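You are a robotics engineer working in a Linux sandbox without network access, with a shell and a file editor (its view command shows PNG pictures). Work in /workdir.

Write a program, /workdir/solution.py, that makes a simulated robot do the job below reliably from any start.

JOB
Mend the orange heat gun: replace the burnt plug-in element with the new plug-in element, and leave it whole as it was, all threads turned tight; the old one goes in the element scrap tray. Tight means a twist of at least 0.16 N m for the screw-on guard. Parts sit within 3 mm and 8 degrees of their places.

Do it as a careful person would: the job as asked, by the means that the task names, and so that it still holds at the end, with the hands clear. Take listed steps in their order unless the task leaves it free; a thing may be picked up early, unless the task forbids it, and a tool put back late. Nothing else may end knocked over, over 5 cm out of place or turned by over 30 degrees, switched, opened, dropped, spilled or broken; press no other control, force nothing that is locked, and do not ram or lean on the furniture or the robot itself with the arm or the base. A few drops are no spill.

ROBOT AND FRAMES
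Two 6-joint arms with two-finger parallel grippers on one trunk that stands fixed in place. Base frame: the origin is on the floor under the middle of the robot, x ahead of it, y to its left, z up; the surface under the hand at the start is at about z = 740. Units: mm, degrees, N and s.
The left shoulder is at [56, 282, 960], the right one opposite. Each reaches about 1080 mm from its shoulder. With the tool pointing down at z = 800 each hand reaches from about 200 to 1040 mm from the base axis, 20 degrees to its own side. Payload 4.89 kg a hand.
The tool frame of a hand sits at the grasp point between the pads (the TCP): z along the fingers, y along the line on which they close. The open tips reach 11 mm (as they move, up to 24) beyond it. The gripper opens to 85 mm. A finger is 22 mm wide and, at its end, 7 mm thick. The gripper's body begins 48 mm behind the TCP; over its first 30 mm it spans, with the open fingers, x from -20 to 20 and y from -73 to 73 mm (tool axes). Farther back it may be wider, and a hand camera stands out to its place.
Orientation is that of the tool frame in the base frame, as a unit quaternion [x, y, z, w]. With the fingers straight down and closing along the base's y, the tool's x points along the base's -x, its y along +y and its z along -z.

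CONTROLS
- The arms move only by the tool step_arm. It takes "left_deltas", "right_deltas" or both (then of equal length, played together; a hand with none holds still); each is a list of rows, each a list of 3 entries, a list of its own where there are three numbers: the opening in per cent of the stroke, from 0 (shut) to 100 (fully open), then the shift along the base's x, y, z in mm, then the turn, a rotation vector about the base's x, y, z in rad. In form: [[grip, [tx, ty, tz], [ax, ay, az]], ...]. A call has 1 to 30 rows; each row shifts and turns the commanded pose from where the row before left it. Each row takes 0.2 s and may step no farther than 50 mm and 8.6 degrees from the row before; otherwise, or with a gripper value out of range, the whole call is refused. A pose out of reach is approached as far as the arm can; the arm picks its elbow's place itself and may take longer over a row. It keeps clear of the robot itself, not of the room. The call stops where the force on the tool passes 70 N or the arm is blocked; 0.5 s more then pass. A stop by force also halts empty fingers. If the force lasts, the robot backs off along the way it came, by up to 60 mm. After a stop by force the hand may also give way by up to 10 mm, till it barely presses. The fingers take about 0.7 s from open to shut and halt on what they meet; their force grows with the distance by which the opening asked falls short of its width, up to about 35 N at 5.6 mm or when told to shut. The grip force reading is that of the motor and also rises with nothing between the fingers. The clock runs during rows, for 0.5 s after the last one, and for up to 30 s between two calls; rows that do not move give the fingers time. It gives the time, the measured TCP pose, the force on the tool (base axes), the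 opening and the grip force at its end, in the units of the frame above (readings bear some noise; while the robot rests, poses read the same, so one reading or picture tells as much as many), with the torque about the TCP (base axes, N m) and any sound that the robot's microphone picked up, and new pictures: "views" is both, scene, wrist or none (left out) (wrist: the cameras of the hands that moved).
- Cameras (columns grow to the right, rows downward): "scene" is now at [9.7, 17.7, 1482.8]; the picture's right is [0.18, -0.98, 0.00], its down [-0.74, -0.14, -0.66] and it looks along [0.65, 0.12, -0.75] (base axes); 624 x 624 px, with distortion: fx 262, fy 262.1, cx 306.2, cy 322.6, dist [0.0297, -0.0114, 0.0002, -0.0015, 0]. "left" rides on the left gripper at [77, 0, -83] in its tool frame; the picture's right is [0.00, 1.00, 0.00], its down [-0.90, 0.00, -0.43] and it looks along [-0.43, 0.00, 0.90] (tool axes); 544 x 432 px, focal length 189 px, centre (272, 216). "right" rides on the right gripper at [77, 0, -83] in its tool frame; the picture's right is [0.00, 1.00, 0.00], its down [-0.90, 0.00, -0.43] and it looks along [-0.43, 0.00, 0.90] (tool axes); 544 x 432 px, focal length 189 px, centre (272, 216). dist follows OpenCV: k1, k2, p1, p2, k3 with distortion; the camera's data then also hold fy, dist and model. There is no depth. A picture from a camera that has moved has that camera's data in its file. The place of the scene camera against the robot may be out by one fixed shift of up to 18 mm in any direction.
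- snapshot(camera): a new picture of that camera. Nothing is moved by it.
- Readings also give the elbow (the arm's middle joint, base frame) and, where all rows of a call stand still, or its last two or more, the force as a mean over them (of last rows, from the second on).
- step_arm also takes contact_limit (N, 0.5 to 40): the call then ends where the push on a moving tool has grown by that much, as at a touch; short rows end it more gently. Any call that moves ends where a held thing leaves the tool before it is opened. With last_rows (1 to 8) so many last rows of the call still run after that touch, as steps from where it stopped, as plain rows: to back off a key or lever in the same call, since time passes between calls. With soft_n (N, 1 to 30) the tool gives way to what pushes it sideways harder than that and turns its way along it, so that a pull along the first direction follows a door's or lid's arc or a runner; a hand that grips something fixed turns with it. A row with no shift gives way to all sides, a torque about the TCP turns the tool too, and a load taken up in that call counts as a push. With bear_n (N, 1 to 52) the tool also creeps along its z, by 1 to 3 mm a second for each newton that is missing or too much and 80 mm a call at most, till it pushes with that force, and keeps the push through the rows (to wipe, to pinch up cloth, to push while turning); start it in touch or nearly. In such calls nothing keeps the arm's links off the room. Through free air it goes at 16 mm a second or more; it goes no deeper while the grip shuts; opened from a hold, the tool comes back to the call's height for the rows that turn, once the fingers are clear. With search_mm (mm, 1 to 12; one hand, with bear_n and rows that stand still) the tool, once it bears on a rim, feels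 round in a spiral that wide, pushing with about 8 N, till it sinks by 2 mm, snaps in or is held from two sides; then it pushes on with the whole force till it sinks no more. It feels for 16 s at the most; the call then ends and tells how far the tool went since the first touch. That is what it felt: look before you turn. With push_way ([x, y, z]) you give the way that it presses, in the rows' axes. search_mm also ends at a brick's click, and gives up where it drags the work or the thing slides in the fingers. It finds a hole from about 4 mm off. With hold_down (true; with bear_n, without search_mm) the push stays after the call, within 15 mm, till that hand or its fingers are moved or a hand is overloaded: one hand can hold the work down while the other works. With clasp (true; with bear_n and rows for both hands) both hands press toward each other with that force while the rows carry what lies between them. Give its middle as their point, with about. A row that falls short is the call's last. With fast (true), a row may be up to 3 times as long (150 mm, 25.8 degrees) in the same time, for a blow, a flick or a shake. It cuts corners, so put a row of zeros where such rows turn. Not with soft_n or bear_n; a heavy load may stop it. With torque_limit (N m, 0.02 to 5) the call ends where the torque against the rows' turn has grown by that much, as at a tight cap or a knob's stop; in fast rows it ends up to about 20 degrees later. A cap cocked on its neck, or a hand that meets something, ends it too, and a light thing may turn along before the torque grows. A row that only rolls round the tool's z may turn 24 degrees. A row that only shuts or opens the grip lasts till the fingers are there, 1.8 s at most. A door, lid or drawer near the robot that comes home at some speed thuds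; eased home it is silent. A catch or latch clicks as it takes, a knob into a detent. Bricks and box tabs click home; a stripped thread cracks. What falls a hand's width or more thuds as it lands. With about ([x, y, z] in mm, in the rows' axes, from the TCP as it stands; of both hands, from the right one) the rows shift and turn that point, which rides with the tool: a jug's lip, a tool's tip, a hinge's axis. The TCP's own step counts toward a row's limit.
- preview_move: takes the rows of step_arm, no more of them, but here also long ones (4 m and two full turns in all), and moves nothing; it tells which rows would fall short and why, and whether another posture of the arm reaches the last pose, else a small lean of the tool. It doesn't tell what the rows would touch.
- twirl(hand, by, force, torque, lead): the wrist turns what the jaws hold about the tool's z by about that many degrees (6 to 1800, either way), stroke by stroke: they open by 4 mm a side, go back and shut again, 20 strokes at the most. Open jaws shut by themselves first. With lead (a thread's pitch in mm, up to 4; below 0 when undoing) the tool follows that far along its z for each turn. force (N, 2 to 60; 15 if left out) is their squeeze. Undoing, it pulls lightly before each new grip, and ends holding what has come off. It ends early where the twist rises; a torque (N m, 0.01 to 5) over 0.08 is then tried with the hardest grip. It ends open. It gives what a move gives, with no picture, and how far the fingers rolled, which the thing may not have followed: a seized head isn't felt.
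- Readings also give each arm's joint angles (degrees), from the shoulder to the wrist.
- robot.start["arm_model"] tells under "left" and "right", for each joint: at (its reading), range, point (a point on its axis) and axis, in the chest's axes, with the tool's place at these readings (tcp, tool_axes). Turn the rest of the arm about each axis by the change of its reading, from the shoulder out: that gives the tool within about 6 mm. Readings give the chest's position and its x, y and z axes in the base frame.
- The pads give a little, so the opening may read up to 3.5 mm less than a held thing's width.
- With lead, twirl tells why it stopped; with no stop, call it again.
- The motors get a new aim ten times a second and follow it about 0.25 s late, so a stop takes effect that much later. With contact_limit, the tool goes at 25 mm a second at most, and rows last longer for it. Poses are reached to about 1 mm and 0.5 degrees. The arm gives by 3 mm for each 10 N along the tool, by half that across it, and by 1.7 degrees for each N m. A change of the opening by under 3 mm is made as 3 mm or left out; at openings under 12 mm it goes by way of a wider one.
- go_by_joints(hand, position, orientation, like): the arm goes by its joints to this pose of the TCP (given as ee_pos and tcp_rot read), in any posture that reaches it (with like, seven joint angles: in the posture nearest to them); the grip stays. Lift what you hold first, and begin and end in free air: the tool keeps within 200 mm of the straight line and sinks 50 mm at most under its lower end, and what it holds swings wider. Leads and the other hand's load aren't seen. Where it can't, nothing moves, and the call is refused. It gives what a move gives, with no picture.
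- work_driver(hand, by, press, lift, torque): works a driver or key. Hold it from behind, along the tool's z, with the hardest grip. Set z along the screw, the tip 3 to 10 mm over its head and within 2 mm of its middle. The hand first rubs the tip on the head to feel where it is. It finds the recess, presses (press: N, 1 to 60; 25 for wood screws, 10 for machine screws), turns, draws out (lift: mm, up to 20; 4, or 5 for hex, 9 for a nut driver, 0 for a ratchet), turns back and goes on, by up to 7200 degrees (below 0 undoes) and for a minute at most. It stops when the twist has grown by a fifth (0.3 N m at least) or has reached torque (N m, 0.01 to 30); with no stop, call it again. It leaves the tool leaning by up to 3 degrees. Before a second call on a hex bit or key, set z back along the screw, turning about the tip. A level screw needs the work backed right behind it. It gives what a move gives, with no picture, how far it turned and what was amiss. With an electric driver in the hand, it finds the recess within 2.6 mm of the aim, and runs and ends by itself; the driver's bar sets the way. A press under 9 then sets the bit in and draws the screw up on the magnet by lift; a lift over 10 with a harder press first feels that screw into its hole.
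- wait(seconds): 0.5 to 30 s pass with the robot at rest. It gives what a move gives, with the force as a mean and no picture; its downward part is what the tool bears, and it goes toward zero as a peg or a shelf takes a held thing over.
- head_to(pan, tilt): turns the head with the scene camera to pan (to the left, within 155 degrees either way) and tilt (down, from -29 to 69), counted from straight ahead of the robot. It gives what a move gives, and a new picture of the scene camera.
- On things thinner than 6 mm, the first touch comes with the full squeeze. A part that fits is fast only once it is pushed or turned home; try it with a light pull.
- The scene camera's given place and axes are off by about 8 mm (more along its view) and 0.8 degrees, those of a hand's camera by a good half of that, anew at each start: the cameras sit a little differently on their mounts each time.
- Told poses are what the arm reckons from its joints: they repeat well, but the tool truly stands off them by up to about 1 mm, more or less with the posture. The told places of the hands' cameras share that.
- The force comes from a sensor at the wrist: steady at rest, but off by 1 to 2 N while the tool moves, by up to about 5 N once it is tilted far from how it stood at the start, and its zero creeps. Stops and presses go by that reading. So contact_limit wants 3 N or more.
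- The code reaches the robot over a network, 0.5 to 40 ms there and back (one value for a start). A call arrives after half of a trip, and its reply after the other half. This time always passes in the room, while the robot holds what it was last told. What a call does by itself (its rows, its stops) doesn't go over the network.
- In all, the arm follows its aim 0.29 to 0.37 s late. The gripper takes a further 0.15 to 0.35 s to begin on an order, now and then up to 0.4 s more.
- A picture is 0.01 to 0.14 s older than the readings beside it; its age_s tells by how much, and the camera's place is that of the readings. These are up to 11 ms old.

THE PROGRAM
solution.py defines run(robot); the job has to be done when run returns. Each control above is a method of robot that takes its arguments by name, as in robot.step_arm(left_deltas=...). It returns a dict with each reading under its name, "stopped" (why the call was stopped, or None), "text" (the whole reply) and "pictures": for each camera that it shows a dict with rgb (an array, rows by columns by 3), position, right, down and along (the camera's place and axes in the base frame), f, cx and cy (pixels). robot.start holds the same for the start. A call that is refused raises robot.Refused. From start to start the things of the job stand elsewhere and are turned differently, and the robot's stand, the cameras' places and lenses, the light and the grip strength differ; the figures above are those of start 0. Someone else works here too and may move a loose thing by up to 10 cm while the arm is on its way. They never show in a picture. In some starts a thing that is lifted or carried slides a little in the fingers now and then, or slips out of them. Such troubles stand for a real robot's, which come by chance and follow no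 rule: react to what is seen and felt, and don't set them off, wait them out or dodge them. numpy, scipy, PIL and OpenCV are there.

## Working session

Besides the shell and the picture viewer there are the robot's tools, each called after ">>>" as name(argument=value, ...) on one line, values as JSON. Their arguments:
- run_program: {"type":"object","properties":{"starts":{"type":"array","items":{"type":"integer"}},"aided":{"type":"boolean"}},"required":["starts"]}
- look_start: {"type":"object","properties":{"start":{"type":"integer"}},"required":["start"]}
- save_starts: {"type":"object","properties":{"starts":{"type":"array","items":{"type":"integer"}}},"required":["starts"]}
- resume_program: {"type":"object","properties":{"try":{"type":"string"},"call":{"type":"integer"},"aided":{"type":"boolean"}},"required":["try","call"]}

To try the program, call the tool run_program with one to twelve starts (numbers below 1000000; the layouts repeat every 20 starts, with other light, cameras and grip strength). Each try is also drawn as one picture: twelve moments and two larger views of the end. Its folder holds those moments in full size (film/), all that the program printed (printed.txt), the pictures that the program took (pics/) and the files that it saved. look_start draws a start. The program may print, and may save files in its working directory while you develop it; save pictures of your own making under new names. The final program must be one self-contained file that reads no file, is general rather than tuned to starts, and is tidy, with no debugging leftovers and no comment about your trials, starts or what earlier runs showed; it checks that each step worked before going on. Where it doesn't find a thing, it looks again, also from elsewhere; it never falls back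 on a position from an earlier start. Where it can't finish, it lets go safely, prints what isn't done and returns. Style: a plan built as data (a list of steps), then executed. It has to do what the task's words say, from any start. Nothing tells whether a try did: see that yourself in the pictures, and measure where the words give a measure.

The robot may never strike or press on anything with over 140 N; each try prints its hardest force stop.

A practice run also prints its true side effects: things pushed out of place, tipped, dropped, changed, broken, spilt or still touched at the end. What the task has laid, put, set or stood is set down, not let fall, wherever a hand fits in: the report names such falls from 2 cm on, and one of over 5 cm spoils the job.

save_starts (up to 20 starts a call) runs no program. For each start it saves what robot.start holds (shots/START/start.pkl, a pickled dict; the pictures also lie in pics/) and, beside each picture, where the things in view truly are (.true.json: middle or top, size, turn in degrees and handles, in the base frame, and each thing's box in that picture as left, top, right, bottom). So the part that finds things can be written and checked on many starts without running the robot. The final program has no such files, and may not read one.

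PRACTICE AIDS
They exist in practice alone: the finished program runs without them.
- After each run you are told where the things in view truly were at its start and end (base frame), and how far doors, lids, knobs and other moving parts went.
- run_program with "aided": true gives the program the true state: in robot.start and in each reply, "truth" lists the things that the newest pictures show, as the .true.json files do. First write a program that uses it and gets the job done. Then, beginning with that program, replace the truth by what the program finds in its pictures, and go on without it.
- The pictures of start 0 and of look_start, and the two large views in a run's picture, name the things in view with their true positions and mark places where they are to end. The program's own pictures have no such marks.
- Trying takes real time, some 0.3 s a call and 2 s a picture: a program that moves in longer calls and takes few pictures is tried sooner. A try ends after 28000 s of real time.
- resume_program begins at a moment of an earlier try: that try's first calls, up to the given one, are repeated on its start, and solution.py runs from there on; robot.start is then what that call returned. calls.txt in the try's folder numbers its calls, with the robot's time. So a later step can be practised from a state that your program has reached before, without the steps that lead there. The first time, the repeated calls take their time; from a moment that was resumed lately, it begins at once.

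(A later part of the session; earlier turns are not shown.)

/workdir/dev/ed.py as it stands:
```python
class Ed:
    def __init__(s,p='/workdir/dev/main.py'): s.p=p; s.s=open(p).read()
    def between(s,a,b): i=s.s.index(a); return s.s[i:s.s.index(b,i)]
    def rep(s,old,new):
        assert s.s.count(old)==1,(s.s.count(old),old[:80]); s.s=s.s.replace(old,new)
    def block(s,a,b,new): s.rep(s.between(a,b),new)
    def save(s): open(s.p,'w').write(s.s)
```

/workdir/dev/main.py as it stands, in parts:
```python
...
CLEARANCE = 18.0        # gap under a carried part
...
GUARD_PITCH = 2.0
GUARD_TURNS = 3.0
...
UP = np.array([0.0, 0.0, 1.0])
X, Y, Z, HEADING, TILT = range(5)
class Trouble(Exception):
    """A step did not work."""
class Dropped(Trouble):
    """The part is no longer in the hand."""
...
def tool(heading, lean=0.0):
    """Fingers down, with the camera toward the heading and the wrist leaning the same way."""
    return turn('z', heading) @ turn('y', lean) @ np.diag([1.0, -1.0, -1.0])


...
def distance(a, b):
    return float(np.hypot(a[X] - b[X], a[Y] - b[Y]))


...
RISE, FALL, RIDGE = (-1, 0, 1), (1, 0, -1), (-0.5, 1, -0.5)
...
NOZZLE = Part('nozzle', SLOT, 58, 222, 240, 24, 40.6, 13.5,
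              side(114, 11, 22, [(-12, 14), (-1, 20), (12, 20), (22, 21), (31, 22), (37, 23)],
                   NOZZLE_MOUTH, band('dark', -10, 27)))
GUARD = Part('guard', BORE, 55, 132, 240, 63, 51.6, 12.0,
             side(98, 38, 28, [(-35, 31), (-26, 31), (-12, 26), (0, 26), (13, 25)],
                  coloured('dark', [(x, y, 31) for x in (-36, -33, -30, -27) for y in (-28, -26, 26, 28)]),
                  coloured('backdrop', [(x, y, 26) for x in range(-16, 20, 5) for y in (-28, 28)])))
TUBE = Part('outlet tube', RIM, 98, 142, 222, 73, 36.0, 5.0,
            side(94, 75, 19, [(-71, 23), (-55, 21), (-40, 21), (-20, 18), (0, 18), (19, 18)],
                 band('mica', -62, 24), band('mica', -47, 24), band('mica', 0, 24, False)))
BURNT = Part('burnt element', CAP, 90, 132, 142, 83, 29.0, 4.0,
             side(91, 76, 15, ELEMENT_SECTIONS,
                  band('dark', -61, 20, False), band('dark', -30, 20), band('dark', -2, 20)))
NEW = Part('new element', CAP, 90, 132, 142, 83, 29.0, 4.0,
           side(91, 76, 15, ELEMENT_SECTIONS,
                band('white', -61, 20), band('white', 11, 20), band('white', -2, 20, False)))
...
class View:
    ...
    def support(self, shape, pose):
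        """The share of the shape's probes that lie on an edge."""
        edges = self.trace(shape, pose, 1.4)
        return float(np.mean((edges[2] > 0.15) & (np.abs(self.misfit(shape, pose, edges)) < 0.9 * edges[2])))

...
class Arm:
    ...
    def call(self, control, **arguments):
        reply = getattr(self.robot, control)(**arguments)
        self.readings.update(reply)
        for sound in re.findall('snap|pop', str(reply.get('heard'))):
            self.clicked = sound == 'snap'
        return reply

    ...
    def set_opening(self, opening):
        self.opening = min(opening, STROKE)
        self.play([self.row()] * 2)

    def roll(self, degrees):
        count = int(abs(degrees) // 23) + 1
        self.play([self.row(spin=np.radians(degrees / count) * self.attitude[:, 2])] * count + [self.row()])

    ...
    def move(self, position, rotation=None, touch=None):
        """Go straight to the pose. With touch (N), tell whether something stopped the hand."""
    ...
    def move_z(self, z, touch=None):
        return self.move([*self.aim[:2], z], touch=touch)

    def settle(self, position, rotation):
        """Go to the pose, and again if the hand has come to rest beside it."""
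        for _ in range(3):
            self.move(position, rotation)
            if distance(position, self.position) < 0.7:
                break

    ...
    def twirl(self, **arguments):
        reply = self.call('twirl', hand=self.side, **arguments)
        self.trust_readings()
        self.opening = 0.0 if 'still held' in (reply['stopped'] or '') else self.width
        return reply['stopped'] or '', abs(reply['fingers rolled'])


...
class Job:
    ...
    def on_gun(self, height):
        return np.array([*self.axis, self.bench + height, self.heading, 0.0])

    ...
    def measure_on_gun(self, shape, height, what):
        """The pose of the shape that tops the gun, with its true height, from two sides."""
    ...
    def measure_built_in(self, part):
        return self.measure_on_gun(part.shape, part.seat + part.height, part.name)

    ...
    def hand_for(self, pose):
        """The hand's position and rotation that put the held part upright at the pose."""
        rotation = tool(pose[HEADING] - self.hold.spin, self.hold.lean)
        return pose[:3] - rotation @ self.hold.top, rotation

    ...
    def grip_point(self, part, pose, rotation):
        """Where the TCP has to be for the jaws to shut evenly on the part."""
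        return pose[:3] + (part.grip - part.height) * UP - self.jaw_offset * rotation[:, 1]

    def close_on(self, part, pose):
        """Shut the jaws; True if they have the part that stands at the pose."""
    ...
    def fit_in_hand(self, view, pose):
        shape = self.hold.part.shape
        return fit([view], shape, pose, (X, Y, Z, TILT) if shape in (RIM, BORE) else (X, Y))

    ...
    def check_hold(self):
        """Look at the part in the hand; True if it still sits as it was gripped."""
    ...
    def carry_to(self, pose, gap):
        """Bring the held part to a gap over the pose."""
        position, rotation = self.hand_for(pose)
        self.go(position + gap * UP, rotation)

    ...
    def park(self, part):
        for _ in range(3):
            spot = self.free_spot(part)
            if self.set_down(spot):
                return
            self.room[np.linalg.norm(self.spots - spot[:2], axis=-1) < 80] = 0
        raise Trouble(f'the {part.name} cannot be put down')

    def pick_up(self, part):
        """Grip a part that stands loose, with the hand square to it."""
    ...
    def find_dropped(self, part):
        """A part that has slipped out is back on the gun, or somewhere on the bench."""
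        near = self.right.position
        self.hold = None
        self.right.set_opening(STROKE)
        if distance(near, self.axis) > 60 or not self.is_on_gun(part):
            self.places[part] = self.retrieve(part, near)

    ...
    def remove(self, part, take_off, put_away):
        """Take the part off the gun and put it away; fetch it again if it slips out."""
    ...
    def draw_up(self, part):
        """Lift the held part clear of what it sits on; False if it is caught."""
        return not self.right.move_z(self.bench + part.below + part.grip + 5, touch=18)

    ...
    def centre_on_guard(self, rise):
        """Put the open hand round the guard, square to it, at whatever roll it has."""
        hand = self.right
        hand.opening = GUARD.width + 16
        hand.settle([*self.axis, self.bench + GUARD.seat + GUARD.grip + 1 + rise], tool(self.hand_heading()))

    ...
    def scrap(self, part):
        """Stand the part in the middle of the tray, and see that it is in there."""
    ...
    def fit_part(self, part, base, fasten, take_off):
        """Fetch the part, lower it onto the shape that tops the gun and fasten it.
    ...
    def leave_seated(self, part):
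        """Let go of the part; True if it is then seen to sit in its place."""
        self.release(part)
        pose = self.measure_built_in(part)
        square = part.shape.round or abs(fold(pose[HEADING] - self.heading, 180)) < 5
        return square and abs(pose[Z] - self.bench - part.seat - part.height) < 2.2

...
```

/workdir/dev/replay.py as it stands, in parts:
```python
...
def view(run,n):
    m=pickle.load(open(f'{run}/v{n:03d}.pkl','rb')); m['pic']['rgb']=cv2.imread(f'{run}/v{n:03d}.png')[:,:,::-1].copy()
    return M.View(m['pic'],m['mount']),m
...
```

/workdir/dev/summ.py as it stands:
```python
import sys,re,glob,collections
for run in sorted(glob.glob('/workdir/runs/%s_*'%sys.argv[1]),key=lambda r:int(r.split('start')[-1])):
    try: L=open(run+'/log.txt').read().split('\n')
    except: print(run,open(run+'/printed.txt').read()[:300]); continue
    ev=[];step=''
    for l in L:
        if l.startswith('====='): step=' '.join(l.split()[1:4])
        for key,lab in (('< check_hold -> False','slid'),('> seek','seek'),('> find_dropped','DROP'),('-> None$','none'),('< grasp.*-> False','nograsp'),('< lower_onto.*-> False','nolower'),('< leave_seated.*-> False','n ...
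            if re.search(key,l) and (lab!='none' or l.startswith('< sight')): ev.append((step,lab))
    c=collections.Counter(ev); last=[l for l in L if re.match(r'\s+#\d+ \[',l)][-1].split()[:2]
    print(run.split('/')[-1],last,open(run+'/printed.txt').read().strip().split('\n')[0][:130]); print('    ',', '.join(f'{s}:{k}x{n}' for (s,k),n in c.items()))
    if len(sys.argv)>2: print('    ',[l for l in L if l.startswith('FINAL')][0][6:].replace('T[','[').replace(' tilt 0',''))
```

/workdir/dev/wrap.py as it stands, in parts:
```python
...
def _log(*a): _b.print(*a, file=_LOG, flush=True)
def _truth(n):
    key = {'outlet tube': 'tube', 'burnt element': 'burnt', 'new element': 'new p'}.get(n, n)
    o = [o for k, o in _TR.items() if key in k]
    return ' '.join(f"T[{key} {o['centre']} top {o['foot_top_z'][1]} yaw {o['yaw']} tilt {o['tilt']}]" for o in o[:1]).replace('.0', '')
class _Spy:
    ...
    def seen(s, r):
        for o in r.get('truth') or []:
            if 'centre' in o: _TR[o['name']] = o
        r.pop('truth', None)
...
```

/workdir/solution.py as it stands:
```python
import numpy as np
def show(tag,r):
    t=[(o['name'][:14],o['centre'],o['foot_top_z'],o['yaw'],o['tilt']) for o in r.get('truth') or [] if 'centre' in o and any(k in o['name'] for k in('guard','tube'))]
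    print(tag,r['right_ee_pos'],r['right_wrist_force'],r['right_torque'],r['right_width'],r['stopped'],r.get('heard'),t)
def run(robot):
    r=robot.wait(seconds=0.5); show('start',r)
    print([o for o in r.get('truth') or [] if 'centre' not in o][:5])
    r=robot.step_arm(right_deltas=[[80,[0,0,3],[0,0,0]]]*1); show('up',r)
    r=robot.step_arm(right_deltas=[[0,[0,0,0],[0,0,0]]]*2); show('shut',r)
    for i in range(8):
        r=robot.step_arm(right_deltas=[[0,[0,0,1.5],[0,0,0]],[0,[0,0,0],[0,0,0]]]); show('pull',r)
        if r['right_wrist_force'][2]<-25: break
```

```bash
cd /workdir; cp dev/main.py dev/main_v7.py; cat > /tmp/e4.py <<'EOF'
import sys; sys.path.insert(0,'/workdir/dev')
from ed import Ed
e=Ed()
e.block("    def unscrew(self, part):","    def scrap(self, part):",'''    def undo_thread(self):
        """Turn the guard off its thread and let it rest there, turned as it was."""
        hand, turned = self.right, 0.0
        for _ in range(6):
            self.centre_on_guard(0)
            why, rolled = hand.twirl(by=-405, force=30, lead=-GUARD_PITCH)
            turned += rolled
            if 'come off' in why:
                hand.roll(np.clip(turned - 360 * GUARD_TURNS, 0, 120))
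                hand.move([*self.axis, self.bench + GUARD.seat + GUARD.grip], touch=4)
            if why:
                return

    def unscrew(self, part):
        """Undo the guard, unless it is loose already, and lift it off with the hand's working lean."""
        hand = self.right
        self.measure_built_in(TUBE)
        target = np.array([*self.axis, self.bench + part.seat + part.grip + 1])
        hand.move(target + 28 * UP, tool(self.heading))
        if hand.move(target, touch=5):
            raise Trouble('the hand does not get round the guard')
        resting = self.on_gun(part.seat + part.height + GUARD_PITCH * GUARD_TURNS - 1)
        rotation = tool(self.heading, self.lean)
        for _ in range(3):
            if not self.guard_loose:
                self.undo_thread()
            self.guard_loose = True
            hand.set_opening(part.width + 16)
            hand.settle(self.grip_point(part, resting, rotation) - UP, rotation)
            if self.close_on(part, resting) and self.draw_up(part):
                return
            hand.set_opening(part.width + 16)
            self.hold, self.guard_loose = None, False
        raise Trouble('the guard does not come off its thread')

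''')
e.rep("""        self.gun_held = False

    # ---- looking""","""        self.gun_held = False
        self.guard_loose = False

    # ---- looking""")
e.rep("""        hand.set_opening(part.width + 16)
        self.hold = None
        turned, tight = 0.0, False
""","""        hand.set_opening(part.width + 16)
        self.hold, self.guard_loose = None, False
        turned, tight = 0.0, False
""")
e.rep("""            seen = self.fit_in_hand(view, expected)
            return (view.support(shape, seen) > 0.55 and distance(seen, expected) < 1.8
                    and abs(seen[Z] - expected[Z]) < 3.5 and abs(seen[TILT] - expected[TILT]) < 2.5)
""","""            seen = self.fit_in_hand(view, expected)
            change, ray = seen - expected, expected[:3] - view.origin
            across_sight = np.linalg.norm(np.cross(change[:3], ray)) / np.linalg.norm(ray)
            return (view.support(shape, seen) > 0.55 and across_sight < 1.8
                    and np.linalg.norm(change[:3]) < 6 and abs(change[TILT]) < 2.5)
""")
e.block("    def fit_part(self, part, base, fasten, take_off):","    def leave_seated(self, part):",'''    def fit_part(self, part, base, fasten, take_off):
        """Fetch the part, lower it onto the shape that tops the gun and fasten it.

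        If it does not go on or does not sit right, it is put down and gripped afresh.
        Where the look at it in the hand keeps raising doubts, touch decides.
        """
        for attempt in range(10):
            if part not in self.places:
                self.remove(part, take_off, Job.park)
            seat = self.measure_on_gun(base, part.below, f'seat of the {part.name}')
            seat[Z], seat[HEADING] = self.bench + part.seat + part.height, self.heading
            try:
                self.pick_up(part)
                self.right.clicked = False
                self.carry_to(seat, part.below - part.seat + CLEARANCE)
                if not ((self.check_hold() or attempt >= 3) and self.lower_onto(part, seat)):
                    self.park(part)
                elif fasten(self, part):
                    return
            except Dropped:
                self.find_dropped(part)
        raise Trouble(f'the {part.name} does not go onto its seat')

    def lower_onto(self, part, seat):
        """True once the part is down on its seat; a firmer push tells rubbing from a miss."""
        hand = self.right
        hand.move_z(hand.aim[Z] - CLEARANCE + 7)
        for aside in ((0, 0), (0, 1.3), (0, -1.3), (1.3, 0), (-1.3, 0)):
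            position, rotation = self.hand_for(seat + [*aside, 0, 0, 0])
            hand.settle([*position[:2], hand.aim[Z]], rotation)
            for push in (4, 10):
                hand.move(position - 4 * UP, rotation, touch=push)
                if hand.position[Z] < position[Z] + part.play:
                    return True
            hand.move_z(hand.position[Z] + 5)
        return False

''')
e.save()
EOF
python3 /tmp/e4.py; grep -ho "stopped: [^|]*" runs/0[23]*/log.txt | grep -v "right hand" | sed 's/[0-9.]\+/N/g' | sort | uniq -c; cat dev/mkx.sh
```

```text
     58 stopped: it has come off its thread and is still held
      8 stopped: it turns too hard, or the strokes slip, at about N N m
     41 stopped: the twist at the wrist rose to the torque asked for
#!/bin/bash
cd /workdir; { cat dev/main.py; echo "_STEPS = 99"; cat dev/$1; cat dev/wrap.py; } > solution.py; python3 -c "
import ast;ast.parse(open('/workdir/solution.py').read())"
```

```bash
cd /workdir; cat > /tmp/e5.py <<'EOF'
import sys; sys.path.insert(0,'/workdir/dev')
from ed import Ed
e=Ed()
e.rep("        hand.move_z(hand.aim[Z] - CLEARANCE + 7)\n","        hand.move_z(hand.aim[Z] - CLEARANCE + 7, touch=4)\n")
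e.save()
EOF
python3 /tmp/e5.py; cat > dev/x_fall.py <<'EOF'

# throwaway: let each part fall back onto the gun, to practise the recovery
_rng = np.random.default_rng(); _off = {NOZZLE, GUARD, TUBE, BURNT}; _on = {NOZZLE, GUARD, TUBE, NEW}; _set_down = Job.set_down; _lower = Job.lower_onto
def _fall(job, z):
    hand, part = job.right, job.hold.part
    hand.move_z(z); hand.set_opening(part.width + 4); hand.call('wait', seconds=1)
    _log('TEST FALL', part.name, round(z), _truth(part.name))
    raise Dropped('test')
def _drop(job, pose):
    part = job.hold.part
    if part in _off:
        _off.remove(part); _fall(job, _rng.uniform(job.right.position[2], job.ceiling))
    return _set_down(job, pose)
def _drop2(job, part, seat):
    if part in _on:
        _on.remove(part); _fall(job, job.right.position[2])
    return _lower(job, part, seat)
Job.set_down = _drop; Job.lower_onto = _drop2
EOF
dev/mkx.sh x_fall.py
```

```text
(no output)
```

>>> run_program(starts=[0,56,3], aided=true)

```text
start 0: the program crashed; ended at 405 s after 251 calls; force stops 0; side effects: rg body is still touched; rg burnt is still touched; picture: runs/039_start0/film.png
truly, at the start (base frame, mm): flanged outlet tube middle [600.0, 120.0, 931.0], turned -90.0 degrees; new plug-in element middle [680.0, -50.0, 788.0], turned -90.0 degrees; screw-on guard middle [600.0, 120.0, 899.0], turned -90.0 degrees; wide nozzle middle [600.0, 120.0, 991.0], turned -90.0 degrees; element scrap tray top [518.0, -163.0, 744.0], turned -95.0 degrees; element scrap tray middle [518.0, -163.0, 757.0], turned -95.0 degrees
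truly, at the end (base frame, mm): flanged outlet tube middle [445.0, 124.0, 789.0], turned -95.0 degrees; mica sleeve middle [445.0, 124.0, 760.0], turned -94.0 degrees; new plug-in element middle [680.0, -50.0, 788.0], turned -90.0 degrees; screw-on guard middle [375.0, -131.0, 767.0], turned -94.0 degrees; wide nozzle middle [400.0, 3.0, 769.0], turned -91.0 degrees; burnt plug-in element middle [511.0, -92.0, 1023.0], turned -90.0 degrees; element scrap tray top [518.0, -163.0, 744.0], turned -95.0 degrees; stripped gun body middle [601.0, 185.0, 815.0], turned -90.0 degrees; element scrap tray middle [518.0, -163.0, 757.0], turned -95.0 degrees; hot end leaflet middle [788.0, 509.0, 873.0], turned -83.0 degrees
Traceback (most recent call last):
  File "solution.py", line 1410, in run
    try: _run(_Spy(robot))
         ~~~~^^^^^^^^^^^^^
  File "solution.py", line 1308, in run
    action(job, *arguments)
    ~~~~~~^^^^^^^^^^^^^^^^^
  File "solution.py", line 1405, in g
    _log('=====', words); return f(job, *a)
                                 ~^^^^^^^^^
  File "solution.py", line 1089, in remove
    put_away(self, part)
    ~~~~~~~~^^^^^^^^^^^^
  File "solution.py", line 1175, in scrap
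    if self.set_down(np.array([*self.tray[:2], self.bench + TRAY_FLOOR + part.height, self.heading, 0.0])):
       ~~~~~~~~~~~~~^^^^^^^^^^^^^^^^^^^^^^^^^^^^^^^^^^^^^^^^^^^^^^^^^^^^^^^^^^^^^^^^^^^^^^^^^^^^^^^^^^^^^^
  File "solution.py", line 1386, in g
    r = f(s, *a, **k)
  File "solution.py", line 1327, in _drop
    _off.remove(part); _fall(job, _rng.uniform(job.right.position[2], job.ceiling))
                                  ~~~~~~~~~~~~^^^^^^^^^^^^^^^^^^^^^^^^^^^^^^^^^^^^
  File "numpy/random/_generator.pyx", line 1098, in numpy.random._generator.Generator.uniform
  File "numpy/random/_common.pyx", line 635, in numpy.random._common.cont
  File "numpy/random/_common.pyx", line 433, in numpy.random._common.check_constraint
ValueError: high - low < 0

start 56: the program crashed; ended at 393 s after 244 calls; force stops 0; side effects: rg body is still touched; rg burnt is still touched; picture: runs/039_start56/film.png
truly, at the start (base frame, mm): flanged outlet tube middle [700.0, 170.0, 931.0], turned -90.0 degrees; new plug-in element middle [780.0, 0.0, 788.0], turned -90.0 degrees; screw-on guard middle [700.0, 170.0, 899.0], turned -90.0 degrees; wide nozzle middle [700.0, 170.0, 991.0], turned -90.0 degrees; element scrap tray top [614.0, -12.0, 744.0], turned 90.0 degrees
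truly, at the end (base frame, mm): flanged outlet tube middle [540.0, -175.0, 789.0], turned -92.0 degrees; mica sleeve middle [540.0, -175.0, 760.0], turned -92.0 degrees; new plug-in element middle [780.0, 0.0, 788.0], turned -90.0 degrees; screw-on guard middle [467.0, -21.0, 767.0], turned -85.0 degrees; wide nozzle middle [478.0, 115.0, 769.0], turned -91.0 degrees; burnt plug-in element middle [606.0, 61.0, 1022.0], turned -90.0 degrees; element scrap tray top [614.0, -12.0, 744.0], turned 90.0 degrees; stripped gun body middle [701.0, 235.0, 815.0], turned -90.0 degrees; hot end leaflet middle [939.0, 375.0, 873.0], turned -95.0 degrees; element scrap tray middle [614.0, -12.0, 757.0], turned 90.0 degrees
Traceback (most recent call last):
  File "solution.py", line 1410, in run
    try: _run(_Spy(robot))
         ~~~~^^^^^^^^^^^^^
  File "solution.py", line 1308, in run
    action(job, *arguments)
    ~~~~~~^^^^^^^^^^^^^^^^^
  File "solution.py", line 1405, in g
    _log('=====', words); return f(job, *a)
                                 ~^^^^^^^^^
  File "solution.py", line 1089, in remove
    put_away(self, part)
    ~~~~~~~~^^^^^^^^^^^^
  File "solution.py", line 1175, in scrap
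    if self.set_down(np.array([*self.tray[:2], self.bench + TRAY_FLOOR + part.height, self.heading, 0.0])):
       ~~~~~~~~~~~~~^^^^^^^^^^^^^^^^^^^^^^^^^^^^^^^^^^^^^^^^^^^^^^^^^^^^^^^^^^^^^^^^^^^^^^^^^^^^^^^^^^^^^^
  File "solution.py", line 1386, in g
    r = f(s, *a, **k)
  File "solution.py", line 1327, in _drop
    _off.remove(part); _fall(job, _rng.uniform(job.right.position[2], job.ceiling))
                                  ~~~~~~~~~~~~^^^^^^^^^^^^^^^^^^^^^^^^^^^^^^^^^^^^
  File "numpy/random/_generator.pyx", line 1098, in numpy.random._generator.Generator.uniform
  File "numpy/random/_common.pyx", line 635, in numpy.random._common.cont
  File "numpy/random/_common.pyx", line 433, in numpy.random._common.check_constraint
ValueError: high - low < 0

start 3: the program crashed; ended at 381 s after 249 calls; force stops 0; side effects: rg body is still touched; rg burnt is still touched; picture: runs/039_start3/film.png
truly, at the start (base frame, mm): flanged outlet tube middle [600.0, 170.0, 931.0], turned -90.0 degrees; new plug-in element middle [680.0, 0.0, 788.0], turned -90.0 degrees; screw-on guard middle [600.0, 170.0, 899.0], turned -90.0 degrees; wide nozzle middle [600.0, 170.0, 991.0], turned -90.0 degrees; element scrap tray top [514.0, -15.0, 744.0], turned -77.0 degrees
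truly, at the end (base frame, mm): flanged outlet tube middle [426.0, -175.0, 789.0], turned -97.0 degrees; mica sleeve middle [425.0, -175.0, 760.0], turned -96.0 degrees; new plug-in element middle [680.0, 0.0, 788.0], turned -90.0 degrees; screw-on guard middle [365.0, -46.0, 767.0], turned -94.0 degrees; wide nozzle middle [365.0, 95.0, 769.0], turned -91.0 degrees; burnt plug-in element middle [506.0, 55.0, 1023.0], turned -90.0 degrees; element scrap tray top [514.0, -15.0, 744.0], turned -77.0 degrees; stripped gun body middle [601.0, 235.0, 815.0], turned -90.0 degrees; hot end leaflet middle [808.0, 394.0, 873.0], turned -87.0 degrees; element scrap tray middle [514.0, -15.0, 757.0], turned -77.0 degrees
Traceback (most recent call last):
  File "solution.py", line 1410, in run
    try: _run(_Spy(robot))
         ~~~~^^^^^^^^^^^^^
  File "solution.py", line 1308, in run
    action(job, *arguments)
    ~~~~~~^^^^^^^^^^^^^^^^^
  File "solution.py", line 1405, in g
    _log('=====', words); return f(job, *a)
                                 ~^^^^^^^^^
  File "solution.py", line 1089, in remove
    put_away(self, part)
    ~~~~~~~~^^^^^^^^^^^^
  File "solution.py", line 1175, in scrap
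    if self.set_down(np.array([*self.tray[:2], self.bench + TRAY_FLOOR + part.height, self.heading, 0.0])):
       ~~~~~~~~~~~~~^^^^^^^^^^^^^^^^^^^^^^^^^^^^^^^^^^^^^^^^^^^^^^^^^^^^^^^^^^^^^^^^^^^^^^^^^^^^^^^^^^^^^^
  File "solution.py", line 1386, in g
    r = f(s, *a, **k)
  File "solution.py", line 1327, in _drop
    _off.remove(part); _fall(job, _rng.uniform(job.right.position[2], job.ceiling))
                                  ~~~~~~~~~~~~^^^^^^^^^^^^^^^^^^^^^^^^^^^^^^^^^^^^
  File "numpy/random/_generator.pyx", line 1098, in numpy.random._generator.Generator.uniform
  File "numpy/random/_common.pyx", line 635, in numpy.random._common.cont
  File "numpy/random/_common.pyx", line 433, in numpy.random._common.check_constraint
ValueError: high - low < 0
```

```bash
cd /workdir; python3 dev/summ.py 039; grep -h "TEST FALL" runs/039_*/log.txt; cat > dev/x_fall.py <<'EOF'

# throwaway: let each part fall back onto the gun, to practise the recovery
_rng = np.random.default_rng(); _off = {BURNT}; _on = {NOZZLE, GUARD, TUBE, NEW}; _find_tray = Job.find_tray; _lower = Job.lower_onto
def _fall(job, z):
    hand, part = job.right, job.hold.part
    hand.move_z(z); hand.set_opening(part.width + 4); hand.call('wait', seconds=1)
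    _log('TEST FALL', part.name, round(z), _truth(part.name))
    raise Dropped('test')
def _drop(job, *a):
    if job.hold and job.hold.part in _off:
        _off.remove(job.hold.part); _fall(job, _rng.uniform(job.right.position[2], job.ceiling))
    return _find_tray(job, *a)
def _drop2(job, part, seat):
    if part in _on:
        _on.remove(part); _fall(job, job.right.position[2])
    return _lower(job, part, seat)
Job.find_tray = _drop; Job.lower_onto = _drop2
EOF
dev/mkx.sh x_fall.py
```

```text
039_start0 ['#250', '[405]'] Traceback (most recent call last):
     pull the nozzle:DROPx1, unscrew the guard:thudx1, unscrew the guard:DROPx1, lift the tube:thudx1, lift the tube:DROPx1, pull the burnt:TRACEx1
039_start3 ['#248', '[381]'] Traceback (most recent call last):
     pull the nozzle:DROPx1, unscrew the guard:thudx1, unscrew the guard:DROPx1, lift the tube:DROPx1, pull the burnt:TRACEx1
039_start56 ['#243', '[393]'] Traceback (most recent call last):
     pull the nozzle:DROPx1, unscrew the guard:DROPx1, lift the tube:DROPx1, pull the burnt:TRACEx1
TEST FALL nozzle 1058 T[nozzle [603, 120, 1004] top 1034 yaw -96 tilt 3]
TEST FALL guard 1054 T[guard [601, 120, 906] top 933 yaw -93 tilt 0]
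TEST FALL outlet tube 1056 T[tube [601, 119, 931] top 980 yaw -96 tilt 0]
TEST FALL nozzle 1015 T[nozzle [602, 170, 1004] top 1033 yaw -93 tilt 1]
TEST FALL guard 1054 T[guard [601, 170, 906] top 933 yaw -94 tilt 0]
TEST FALL outlet tube 1052 T[tube [601, 170, 931] top 980 yaw -97 tilt 0]
TEST FALL nozzle 1016 T[nozzle [703, 169, 1004] top 1035 yaw -92 tilt 3]
TEST FALL guard 1058 T[guard [702, 170, 906] top 933 yaw -84 tilt 0]
TEST FALL outlet tube 1059 T[tube [702, 170, 931] top 980 yaw -90 tilt 0]
```

>>> run_program(starts=[0,56,3], aided=true)

```text
start 0: the program ran to its end; ended at 672 s after 542 calls; force stops 0; side effects: none; picture: runs/040_start0/film.png
truly, at the start (base frame, mm): flanged outlet tube middle [600.0, 120.0, 931.0], turned -90.0 degrees; new plug-in element middle [680.0, -50.0, 788.0], turned -90.0 degrees; screw-on guard middle [600.0, 120.0, 899.0], turned -90.0 degrees; wide nozzle middle [600.0, 120.0, 991.0], turned -90.0 degrees; element scrap tray top [518.0, -163.0, 744.0], turned -95.0 degrees; element scrap tray middle [518.0, -163.0, 757.0], turned -95.0 degrees
truly, at the end (base frame, mm): flanged outlet tube middle [534.0, 7.0, 761.0], turned -20.0 degrees; mica sleeve middle [527.0, -4.0, 761.0], turned -33.0 degrees; new plug-in element middle [641.0, 39.0, 755.0], turned -71.0 degrees; screw-on guard middle [375.0, -101.0, 767.0], turned -93.0 degrees; wide nozzle middle [380.0, 40.0, 769.0], turned -91.0 degrees; burnt plug-in element middle [517.0, -162.0, 789.0], turned -94.0 degrees; element scrap tray top [518.0, -163.0, 744.0], turned -95.0 degrees; stripped gun body middle [601.0, 184.0, 815.0], turned -90.0 degrees; hot end leaflet middle [788.0, 509.0, 873.0], turned -83.0 degrees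; element scrap tray middle [518.0, -163.0, 757.0], turned -95.0 degrees; guide pillar middle [605.0, 645.0, 777.0], turned -90.0 degrees
Could not put the tube and its sleeve back: the views of the outlet tube do not agree.
Not done: put the tube and its sleeve back; screw the guard on tight; push the nozzle on; let go of the gun; check the gun; take the hands away.

start 56: the program ran to its end; ended at 1353 s after 1498 calls; force stops 0; side effects: none; picture: runs/040_start56/film.png
truly, at the start (base frame, mm): flanged outlet tube middle [700.0, 170.0, 931.0], turned -90.0 degrees; new plug-in element middle [780.0, 0.0, 788.0], turned -90.0 degrees; screw-on guard middle [700.0, 170.0, 899.0], turned -90.0 degrees; wide nozzle middle [700.0, 170.0, 991.0], turned -90.0 degrees; element scrap tray top [614.0, -12.0, 744.0], turned 90.0 degrees
truly, at the end (base frame, mm): 
Could not screw the guard on tight: the right hand cannot reach [442. 314. 932.].
Not done: screw the guard on tight; push the nozzle on; let go of the gun; check the gun; take the hands away.

start 3: the program ran to its end; ended at 1010 s after 757 calls; force stops 0; side effects: none; picture: runs/040_start3/film.png
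truly, at the start (base frame, mm): flanged outlet tube middle [600.0, 170.0, 931.0], turned -90.0 degrees; new plug-in element middle [680.0, 0.0, 788.0], turned -90.0 degrees; screw-on guard middle [600.0, 170.0, 899.0], turned -90.0 degrees; wide nozzle middle [600.0, 170.0, 991.0], turned -90.0 degrees; element scrap tray top [514.0, -15.0, 744.0], turned -77.0 degrees
truly, at the end (base frame, mm): flanged outlet tube middle [600.0, 170.0, 931.0], turned -95.0 degrees; new plug-in element middle [601.0, 171.0, 917.0], turned -94.0 degrees; screw-on guard middle [601.0, 171.0, 900.0], turned -91.0 degrees; wide nozzle middle [600.0, 170.0, 991.0], turned -91.0 degrees; burnt plug-in element middle [513.0, -15.0, 789.0], turned -96.0 degrees; element scrap tray top [514.0, -15.0, 744.0], turned -77.0 degrees; stripped gun body middle [601.0, 236.0, 815.0], turned -90.0 degrees; hot end leaflet middle [808.0, 394.0, 873.0], turned -87.0 degrees; element scrap tray middle [514.0, -15.0, 757.0], turned -77.0 degrees; guide pillar middle [605.0, 695.0, 777.0], turned -90.0 degrees
The heat gun is mended.
```

```bash
cd /workdir; python3 dev/summ.py 040; grep "TEST FALL" runs/040_*/log.txt | cut -d/ -f2- ; echo; awk '/===== plug the new/,0' runs/040_start0/log.txt | grep -E "^(<|>|=====|TEST)|heard|stopped" | grep -v "grip_heading" | cut -c1-200 | head -90
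```

```text
040_start0 ['#542', '[672]'] Could not put the tube and its sleeve back: the views of the outlet tube do not agree.
     pull the burnt:DROPx1, plug the new:slidx1, plug the new:DROPx1, put the tube:slidx1, put the tube:thudx2, put the tube:DROPx2, put the tube:seekx6, put the tube:nonex5
040_start3 ['#757', '[1010]'] The heat gun is mended.
     pull the burnt:thudx1, pull the burnt:DROPx1, plug the new:DROPx1, plug the new:slidx1, put the tube:thudx1, put the tube:DROPx1, screw the guard:slidx2, screw the guard:thudx1, screw the guard:DROPx1, push the nozzle:DROPx1
040_start56 ['#1498', '[1353]'] Could not screw the guard on tight: the right hand cannot reach [442. 314. 932.].
     pull the nozzle:DROPx1, pull the nozzle:seekx1, pull the burnt:thudx1, pull the burnt:DROPx1, pull the burnt:nonex8, pull the burnt:seekx2, plug the new:slidx4, plug the new:DROPx1, plug the new:nolowerx3, put the tube:slidx4, put the tube:thudx1, put the tube:DROPx1, put the tube:nonex2, put the tube:seekx1, screw the guard:DROPx1, screw the guard:seekx4, screw the guard:nonex15, screw the guard:REACHx2
040_start0/log.txt:TEST FALL burnt element 999 T[burnt [601, 120, 918] top 963 yaw -95 tilt 0]
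040_start0/log.txt:TEST FALL new element 984 T[new p [601, 119, 918] top 963 yaw -90 tilt 0]
040_start0/log.txt:TEST FALL outlet tube 1054 T[tube [601, 120, 931] top 980 yaw -93 tilt 0]
040_start3/log.txt:TEST FALL burnt element 1056 T[burnt [601, 171, 918] top 963 yaw -98 tilt 0]
040_start3/log.txt:TEST FALL new element 984 T[new p [601, 170, 918] top 963 yaw -95 tilt 0]
040_start3/log.txt:TEST FALL outlet tube 1055 T[tube [600, 171, 931] top 980 yaw -94 tilt 0]
040_start3/log.txt:TEST FALL guard 1062 T[guard [600, 171, 906] top 933 yaw -94 tilt 0]
040_start3/log.txt:TEST FALL nozzle 1024 T[nozzle [600, 170, 1004] top 1034 yaw -92 tilt 2]
040_start56/log.txt:TEST FALL burnt element 1014 T[burnt [427, 170, 755] top 774 yaw -90 tilt 91]
040_start56/log.txt:TEST FALL new element 985 T[new p [701, 170, 918] top 963 yaw -90 tilt 0]
040_start56/log.txt:TEST FALL outlet tube 1055 T[tube [700, 170, 931] top 980 yaw -95 tilt 0]

===== plug the new element in
< sight socket -> [602.38 117.44 882.19 -82.39 0. ] support 0.95
< sight socket -> [602.25 119.16 882.19 -82.39 0. ] support 1.00
< measure_on_gun socket -> [602.28 118.25 880.8 -82.39 0. ] 
> pick_up new element
< sight cap -> [681.22 -51.26 833.19 0. 0. ] support 1.00
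< locate new element -> [681.22 -51.26 833.19 -82.39 0. ] T[new p [680, -50, 788] top 833 yaw -90 tilt 0]
> grasp new element [681.22 -51.26 833.19 -82.39 0. ] -82.39
< sight cap -> [681.39 -51.18 833.19 -82.39 0. ] support 0.91
< fit_in_hand view -> [680.81 -51.13 833.19 -82.13 0.1 ] T[new p [680, -50, 788] top 833 yaw -90 tilt 0] expected [681.6 -51.21 833.19 -82.13 0.1 ] bias 0.00 support 0.68
< grasp new element -> True T[new p [680, -50, 788] top 833 yaw -90 tilt 0]
< pick_up new element -> None T[new p [680, -50, 810] top 855 yaw -93 tilt 0]
< check_hold -> False T[new p [601, 118, 928] top 973 yaw -94 tilt 0] expected [602.82 117.4 990.99 -82.71 -0.16] bias [-0.74 0.08 -0. 0. 0. ]
< free_spot new element -> [456.44 134. 830.19 -82.39 0. ] T[new p [601, 118, 928] top 973 yaw -94 tilt 0]
> set_down [456.44 134. 830.19 -82.39 0. ]
  #241 [394] r step_* p=[455.1 133.9 841.2] h=-82.3 z=[0.2 -0.1] j7=-54.5 f=[0.9 -0.1 1.0] w=28.7 ## stopped in row 2 (right hand): TOUCH
< sight cap -> [457.33 133.62 830.19 -82.39 0. ] support 1.00
< set_down [456.44 134. 830.19 -82.39 0. ] -> True
< sight socket -> [602.43 117.74 882.19 -82.39 0. ] support 0.95
< sight socket -> [602.29 119.3 882.19 -82.39 0. ] support 1.00
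< measure_on_gun socket -> [602.36 118.53 880.95 -82.39 0. ] 
> pick_up new element
< sight cap -> [457.23 133.56 830.19 -82.39 0. ] support 1.00
< locate new element -> [457.23 133.56 830.19 -82.39 0. ] T[new p [456, 135, 785] top 830 yaw -94 tilt 0]
> grasp new element [457.23 133.56 830.19 -82.39 0. ] -82.39
< sight cap -> [457.07 133.37 830.19 -82.39 0. ] support 0.98
< fit_in_hand view -> [457. 133.74 830.19 -82.71 -0.01] T[new p [456, 135, 785] top 830 yaw -94 tilt 0] expected [457.39 133.58 830.19 -82.71 -0.01] bias 0.00 support 0.66
< grasp new element -> True T[new p [456, 135, 785] top 830 yaw -94 tilt 0]
< pick_up new element -> None T[new p [456, 135, 825] top 870 yaw -94 tilt 0]
< check_hold -> True T[new p [601, 120, 945] top 991 yaw -93 tilt 0] expected [602.56 118.96 990.79 -82.13 0.08] bias [-0.25 0.19 0. 0. 0. ]
> lower_onto new element [602.36 118.53 962.19 -82.39 0. ]
TEST FALL new element 984 T[new p [601, 119, 918] top 963 yaw -90 tilt 0]
> find_dropped new element
< sight cap -> [602.74 118.95 962.19 -82.39 0. ] support 1.00
< is_on_gun new element -> True T[new p [601, 119, 918] top 963 yaw -90 tilt 0]
< find_dropped new element -> None T[new p [601, 119, 918] top 963 yaw -90 tilt 0]
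< sight cap -> [602.71 119.3 962.19 -82.39 0. ] support 0.98
< sight cap -> [602.65 118.02 962.19 -82.39 0. ] support 0.95
< measure_on_gun cap -> [602.72 118.67 963.26 -82.39 0. ] T[new p [601, 119, 918] top 963 yaw -90 tilt 0]
> grasp new element [602.72 118.67 963.26 -82.39 0. ] -82.39
< sight cap -> [602.66 118.69 963.26 -82.39 0. ] support 0.93
< fit_in_hand view -> [602.36 118.76 963.26 -82.46 0.08] T[new p [601, 119, 918] top 963 yaw -90 tilt 0] expected [602.7 118.67 963.26 -82.46 0.08] bias 0.00 support 0.68
< grasp new element -> True T[new p [601, 119, 918] top 963 yaw -90 tilt 0]
< free_spot new element -> [456.44 134. 830.19 -82.39 0. ] T[new p [601, 119, 930] top 975 yaw -90 tilt 0]
> set_down [456.44 134. 830.19 -82.39 0. ]
  #310 [465] r step_* p=[455.8 134.2 825.9] h=-82.3 z=[-0.2 -0.0] j7=-54.6 f=[0.6 -0.5 0.8] w=28.7 ## stopped in row 2 (right hand): TOUCH
< sight cap -> [456.82 133.8 830.19 -82.39 0. ] support 1.00
< set_down [456.44 134. 830.19 -82.39 0. ] -> True
< sight socket -> [602.29 117.55 882.19 -82.39 0. ] support 0.95
< sight socket -> [602.22 119.09 882.19 -82.39 0. ] support 1.00
< measure_on_gun socket -> [602.25 118.3 880.92 -82.39 0. ] 
> pick_up new element
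< sight cap -> [456.71 133.67 830.19 -82.39 0. ] support 1.00
< locate new element -> [456.71 133.67 830.19 -82.39 0. ] T[new p [455, 135, 785] top 830 yaw -93 tilt 0]
> grasp new element [456.71 133.67 830.19 -82.39 0. ] -82.39
< sight cap -> [456.71 133.72 830.19 -82.39 0. ] support 0.98
< fit_in_hand view -> [456.76 133.86 830.19 -82.13 -0.08] T[new p [455, 134, 785] top 830 yaw -92 tilt 0] expected [456.84 133.69 830.19 -82.13 -0.08] bias 0.00 support 0.75
< grasp new element -> True T[new p [455, 134, 785] top 830 yaw -92 tilt 0]
< pick_up new element -> None T[new p [455, 135, 825] top 871 yaw -92 tilt 0]
< check_hold -> True T[new p [601, 119, 945] top 990 yaw -92 tilt 0] expected [602.68 118.1 990.39 -82.21 -0.26] bias [-0.05 0.17 -0. 0. 0. ]
> lower_onto new element [602.25 118.3 962.19 -82.39 0. ]
  #344 [501] r step_* p=[601.8 117.3 956.7] h=-82.7 z=[0.2 0.2] j7=-62.7 f=[0.9 0.2 1.4] w=28.7 ## stopped in row 1 (right hand): TOUCH
< lower_onto new element -> True T[new p [601, 119, 918] top 963 yaw -93 tilt 0]
  #350 [508] r step_ p=[601.3 118.1 955.6] h=-82.6 z=[0.1 0.3] j7=-62.8 f=[-2.4 -0.7 21.4] w=28.7 e=[-0.5 0.8 10.9][0.2 0.0 0.1] ## heard: snap
< sight cap -> [602.4 118.11 962.19 -82.39 0. ] support 0.98
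< sight cap -> [602.45 118.29 962.19 -82.39 0. ] support 1.00
< measure_on_gun cap -> [602.43 118.21 962.11 -82.39 0. ] T[new p [601, 119, 917] top 962 yaw -93 tilt 0]
< leave_seated new element -> True T[new p [601, 119, 917] top 962 yaw -93 tilt 0]
===== put the tube and its sleeve back
< sight cap -> [602.55 118.2 962.19 -82.39 0. ] support 1.00
< sight cap -> [602.58 118.37 962.19 -82.39 0. ] support 1.00
< measure_on_gun cap -> [602.57 118.29 962.11 -82.39 0. ] 
> pick_up outlet tube
< sight rim -> [ 365.97 -245.99 838.19 -82.39 0. ] support 1.00
< locate outlet tube -> [ 365.97 -245.99 838.19 -82.39 0. ] T[tube [364, -245, 789] top 838 yaw -90 tilt 0]
> grasp outlet tube [ 365.97 -245.99 838.19 -82.39 0. ] -82.39
< sight rim -> [ 365.83 -245.97 838.19 -82.39 0. ] support 0.98
< fit_in_hand view -> [ 365.87 -245.68 838.1 -82.46 0.63] T[tube [364, -245, 789] top 838 yaw -90 tilt 0] expected [ 365.91 -246. 838.19 -82.46 0.02] bias 0.00 support 0.77
< grasp outlet tube -> True T[tube [364, -245, 789] top 838 yaw -90 tilt 0]
< pick_up outlet tube -> None T[tube [364, -245, 829] top 878 yaw -90 tilt 0]
< fit_in_hand view -> [ 602.86 118.58 1076.49 -82.46 5.88] T[tube [601, 119, 1026] top 1075 yaw -92 tilt 1] expected [ 602.66 118.23 1078.09 -82.46 -0.32] bias [-0.04 0.33 -0.09 0. 0.6 ] support 0.47
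< check_hold -> False T[tube [601, 119, 1026] top 1075 yaw -92 tilt 1] expected [ 602.66 118.23 1078.09 -82.46 -0.32] bias [-0.04 0.33 -0.09 0. 0.6 ]
< free_spot outlet tube -> [ 361.44 -246. 838.19 -82.39 0. ] T[tube [601, 119, 1026] top 1075 yaw -92 tilt 1]
> set_down [ 361.44 -246. 838.19 -82.39 0. ]
  #392 [556] r step_* p=[360.4 -246.3 821.5] h=-82.5 z=[0.1 0.2] j7=-90.4 f=[1.4 -0.2 0.0] w=35.3 ## stopped in row 2 (right hand): TOUCH
< sight rim -> [ 361.54 -246.01 838.19 -82.39 0. ] support 1.00
< set_down [ 361.44 -246. 838.19 -82.39 0. ] -> True
< sight cap -> [602.41 118.16 962.19 -82.39 0. ] support 1.00
< sight cap -> [602.49 118.4 962.19 -82.39 0. ] support 0.98
< measure_on_gun cap -> [602.45 118.29 962.06 -82.39 0. ] 
```

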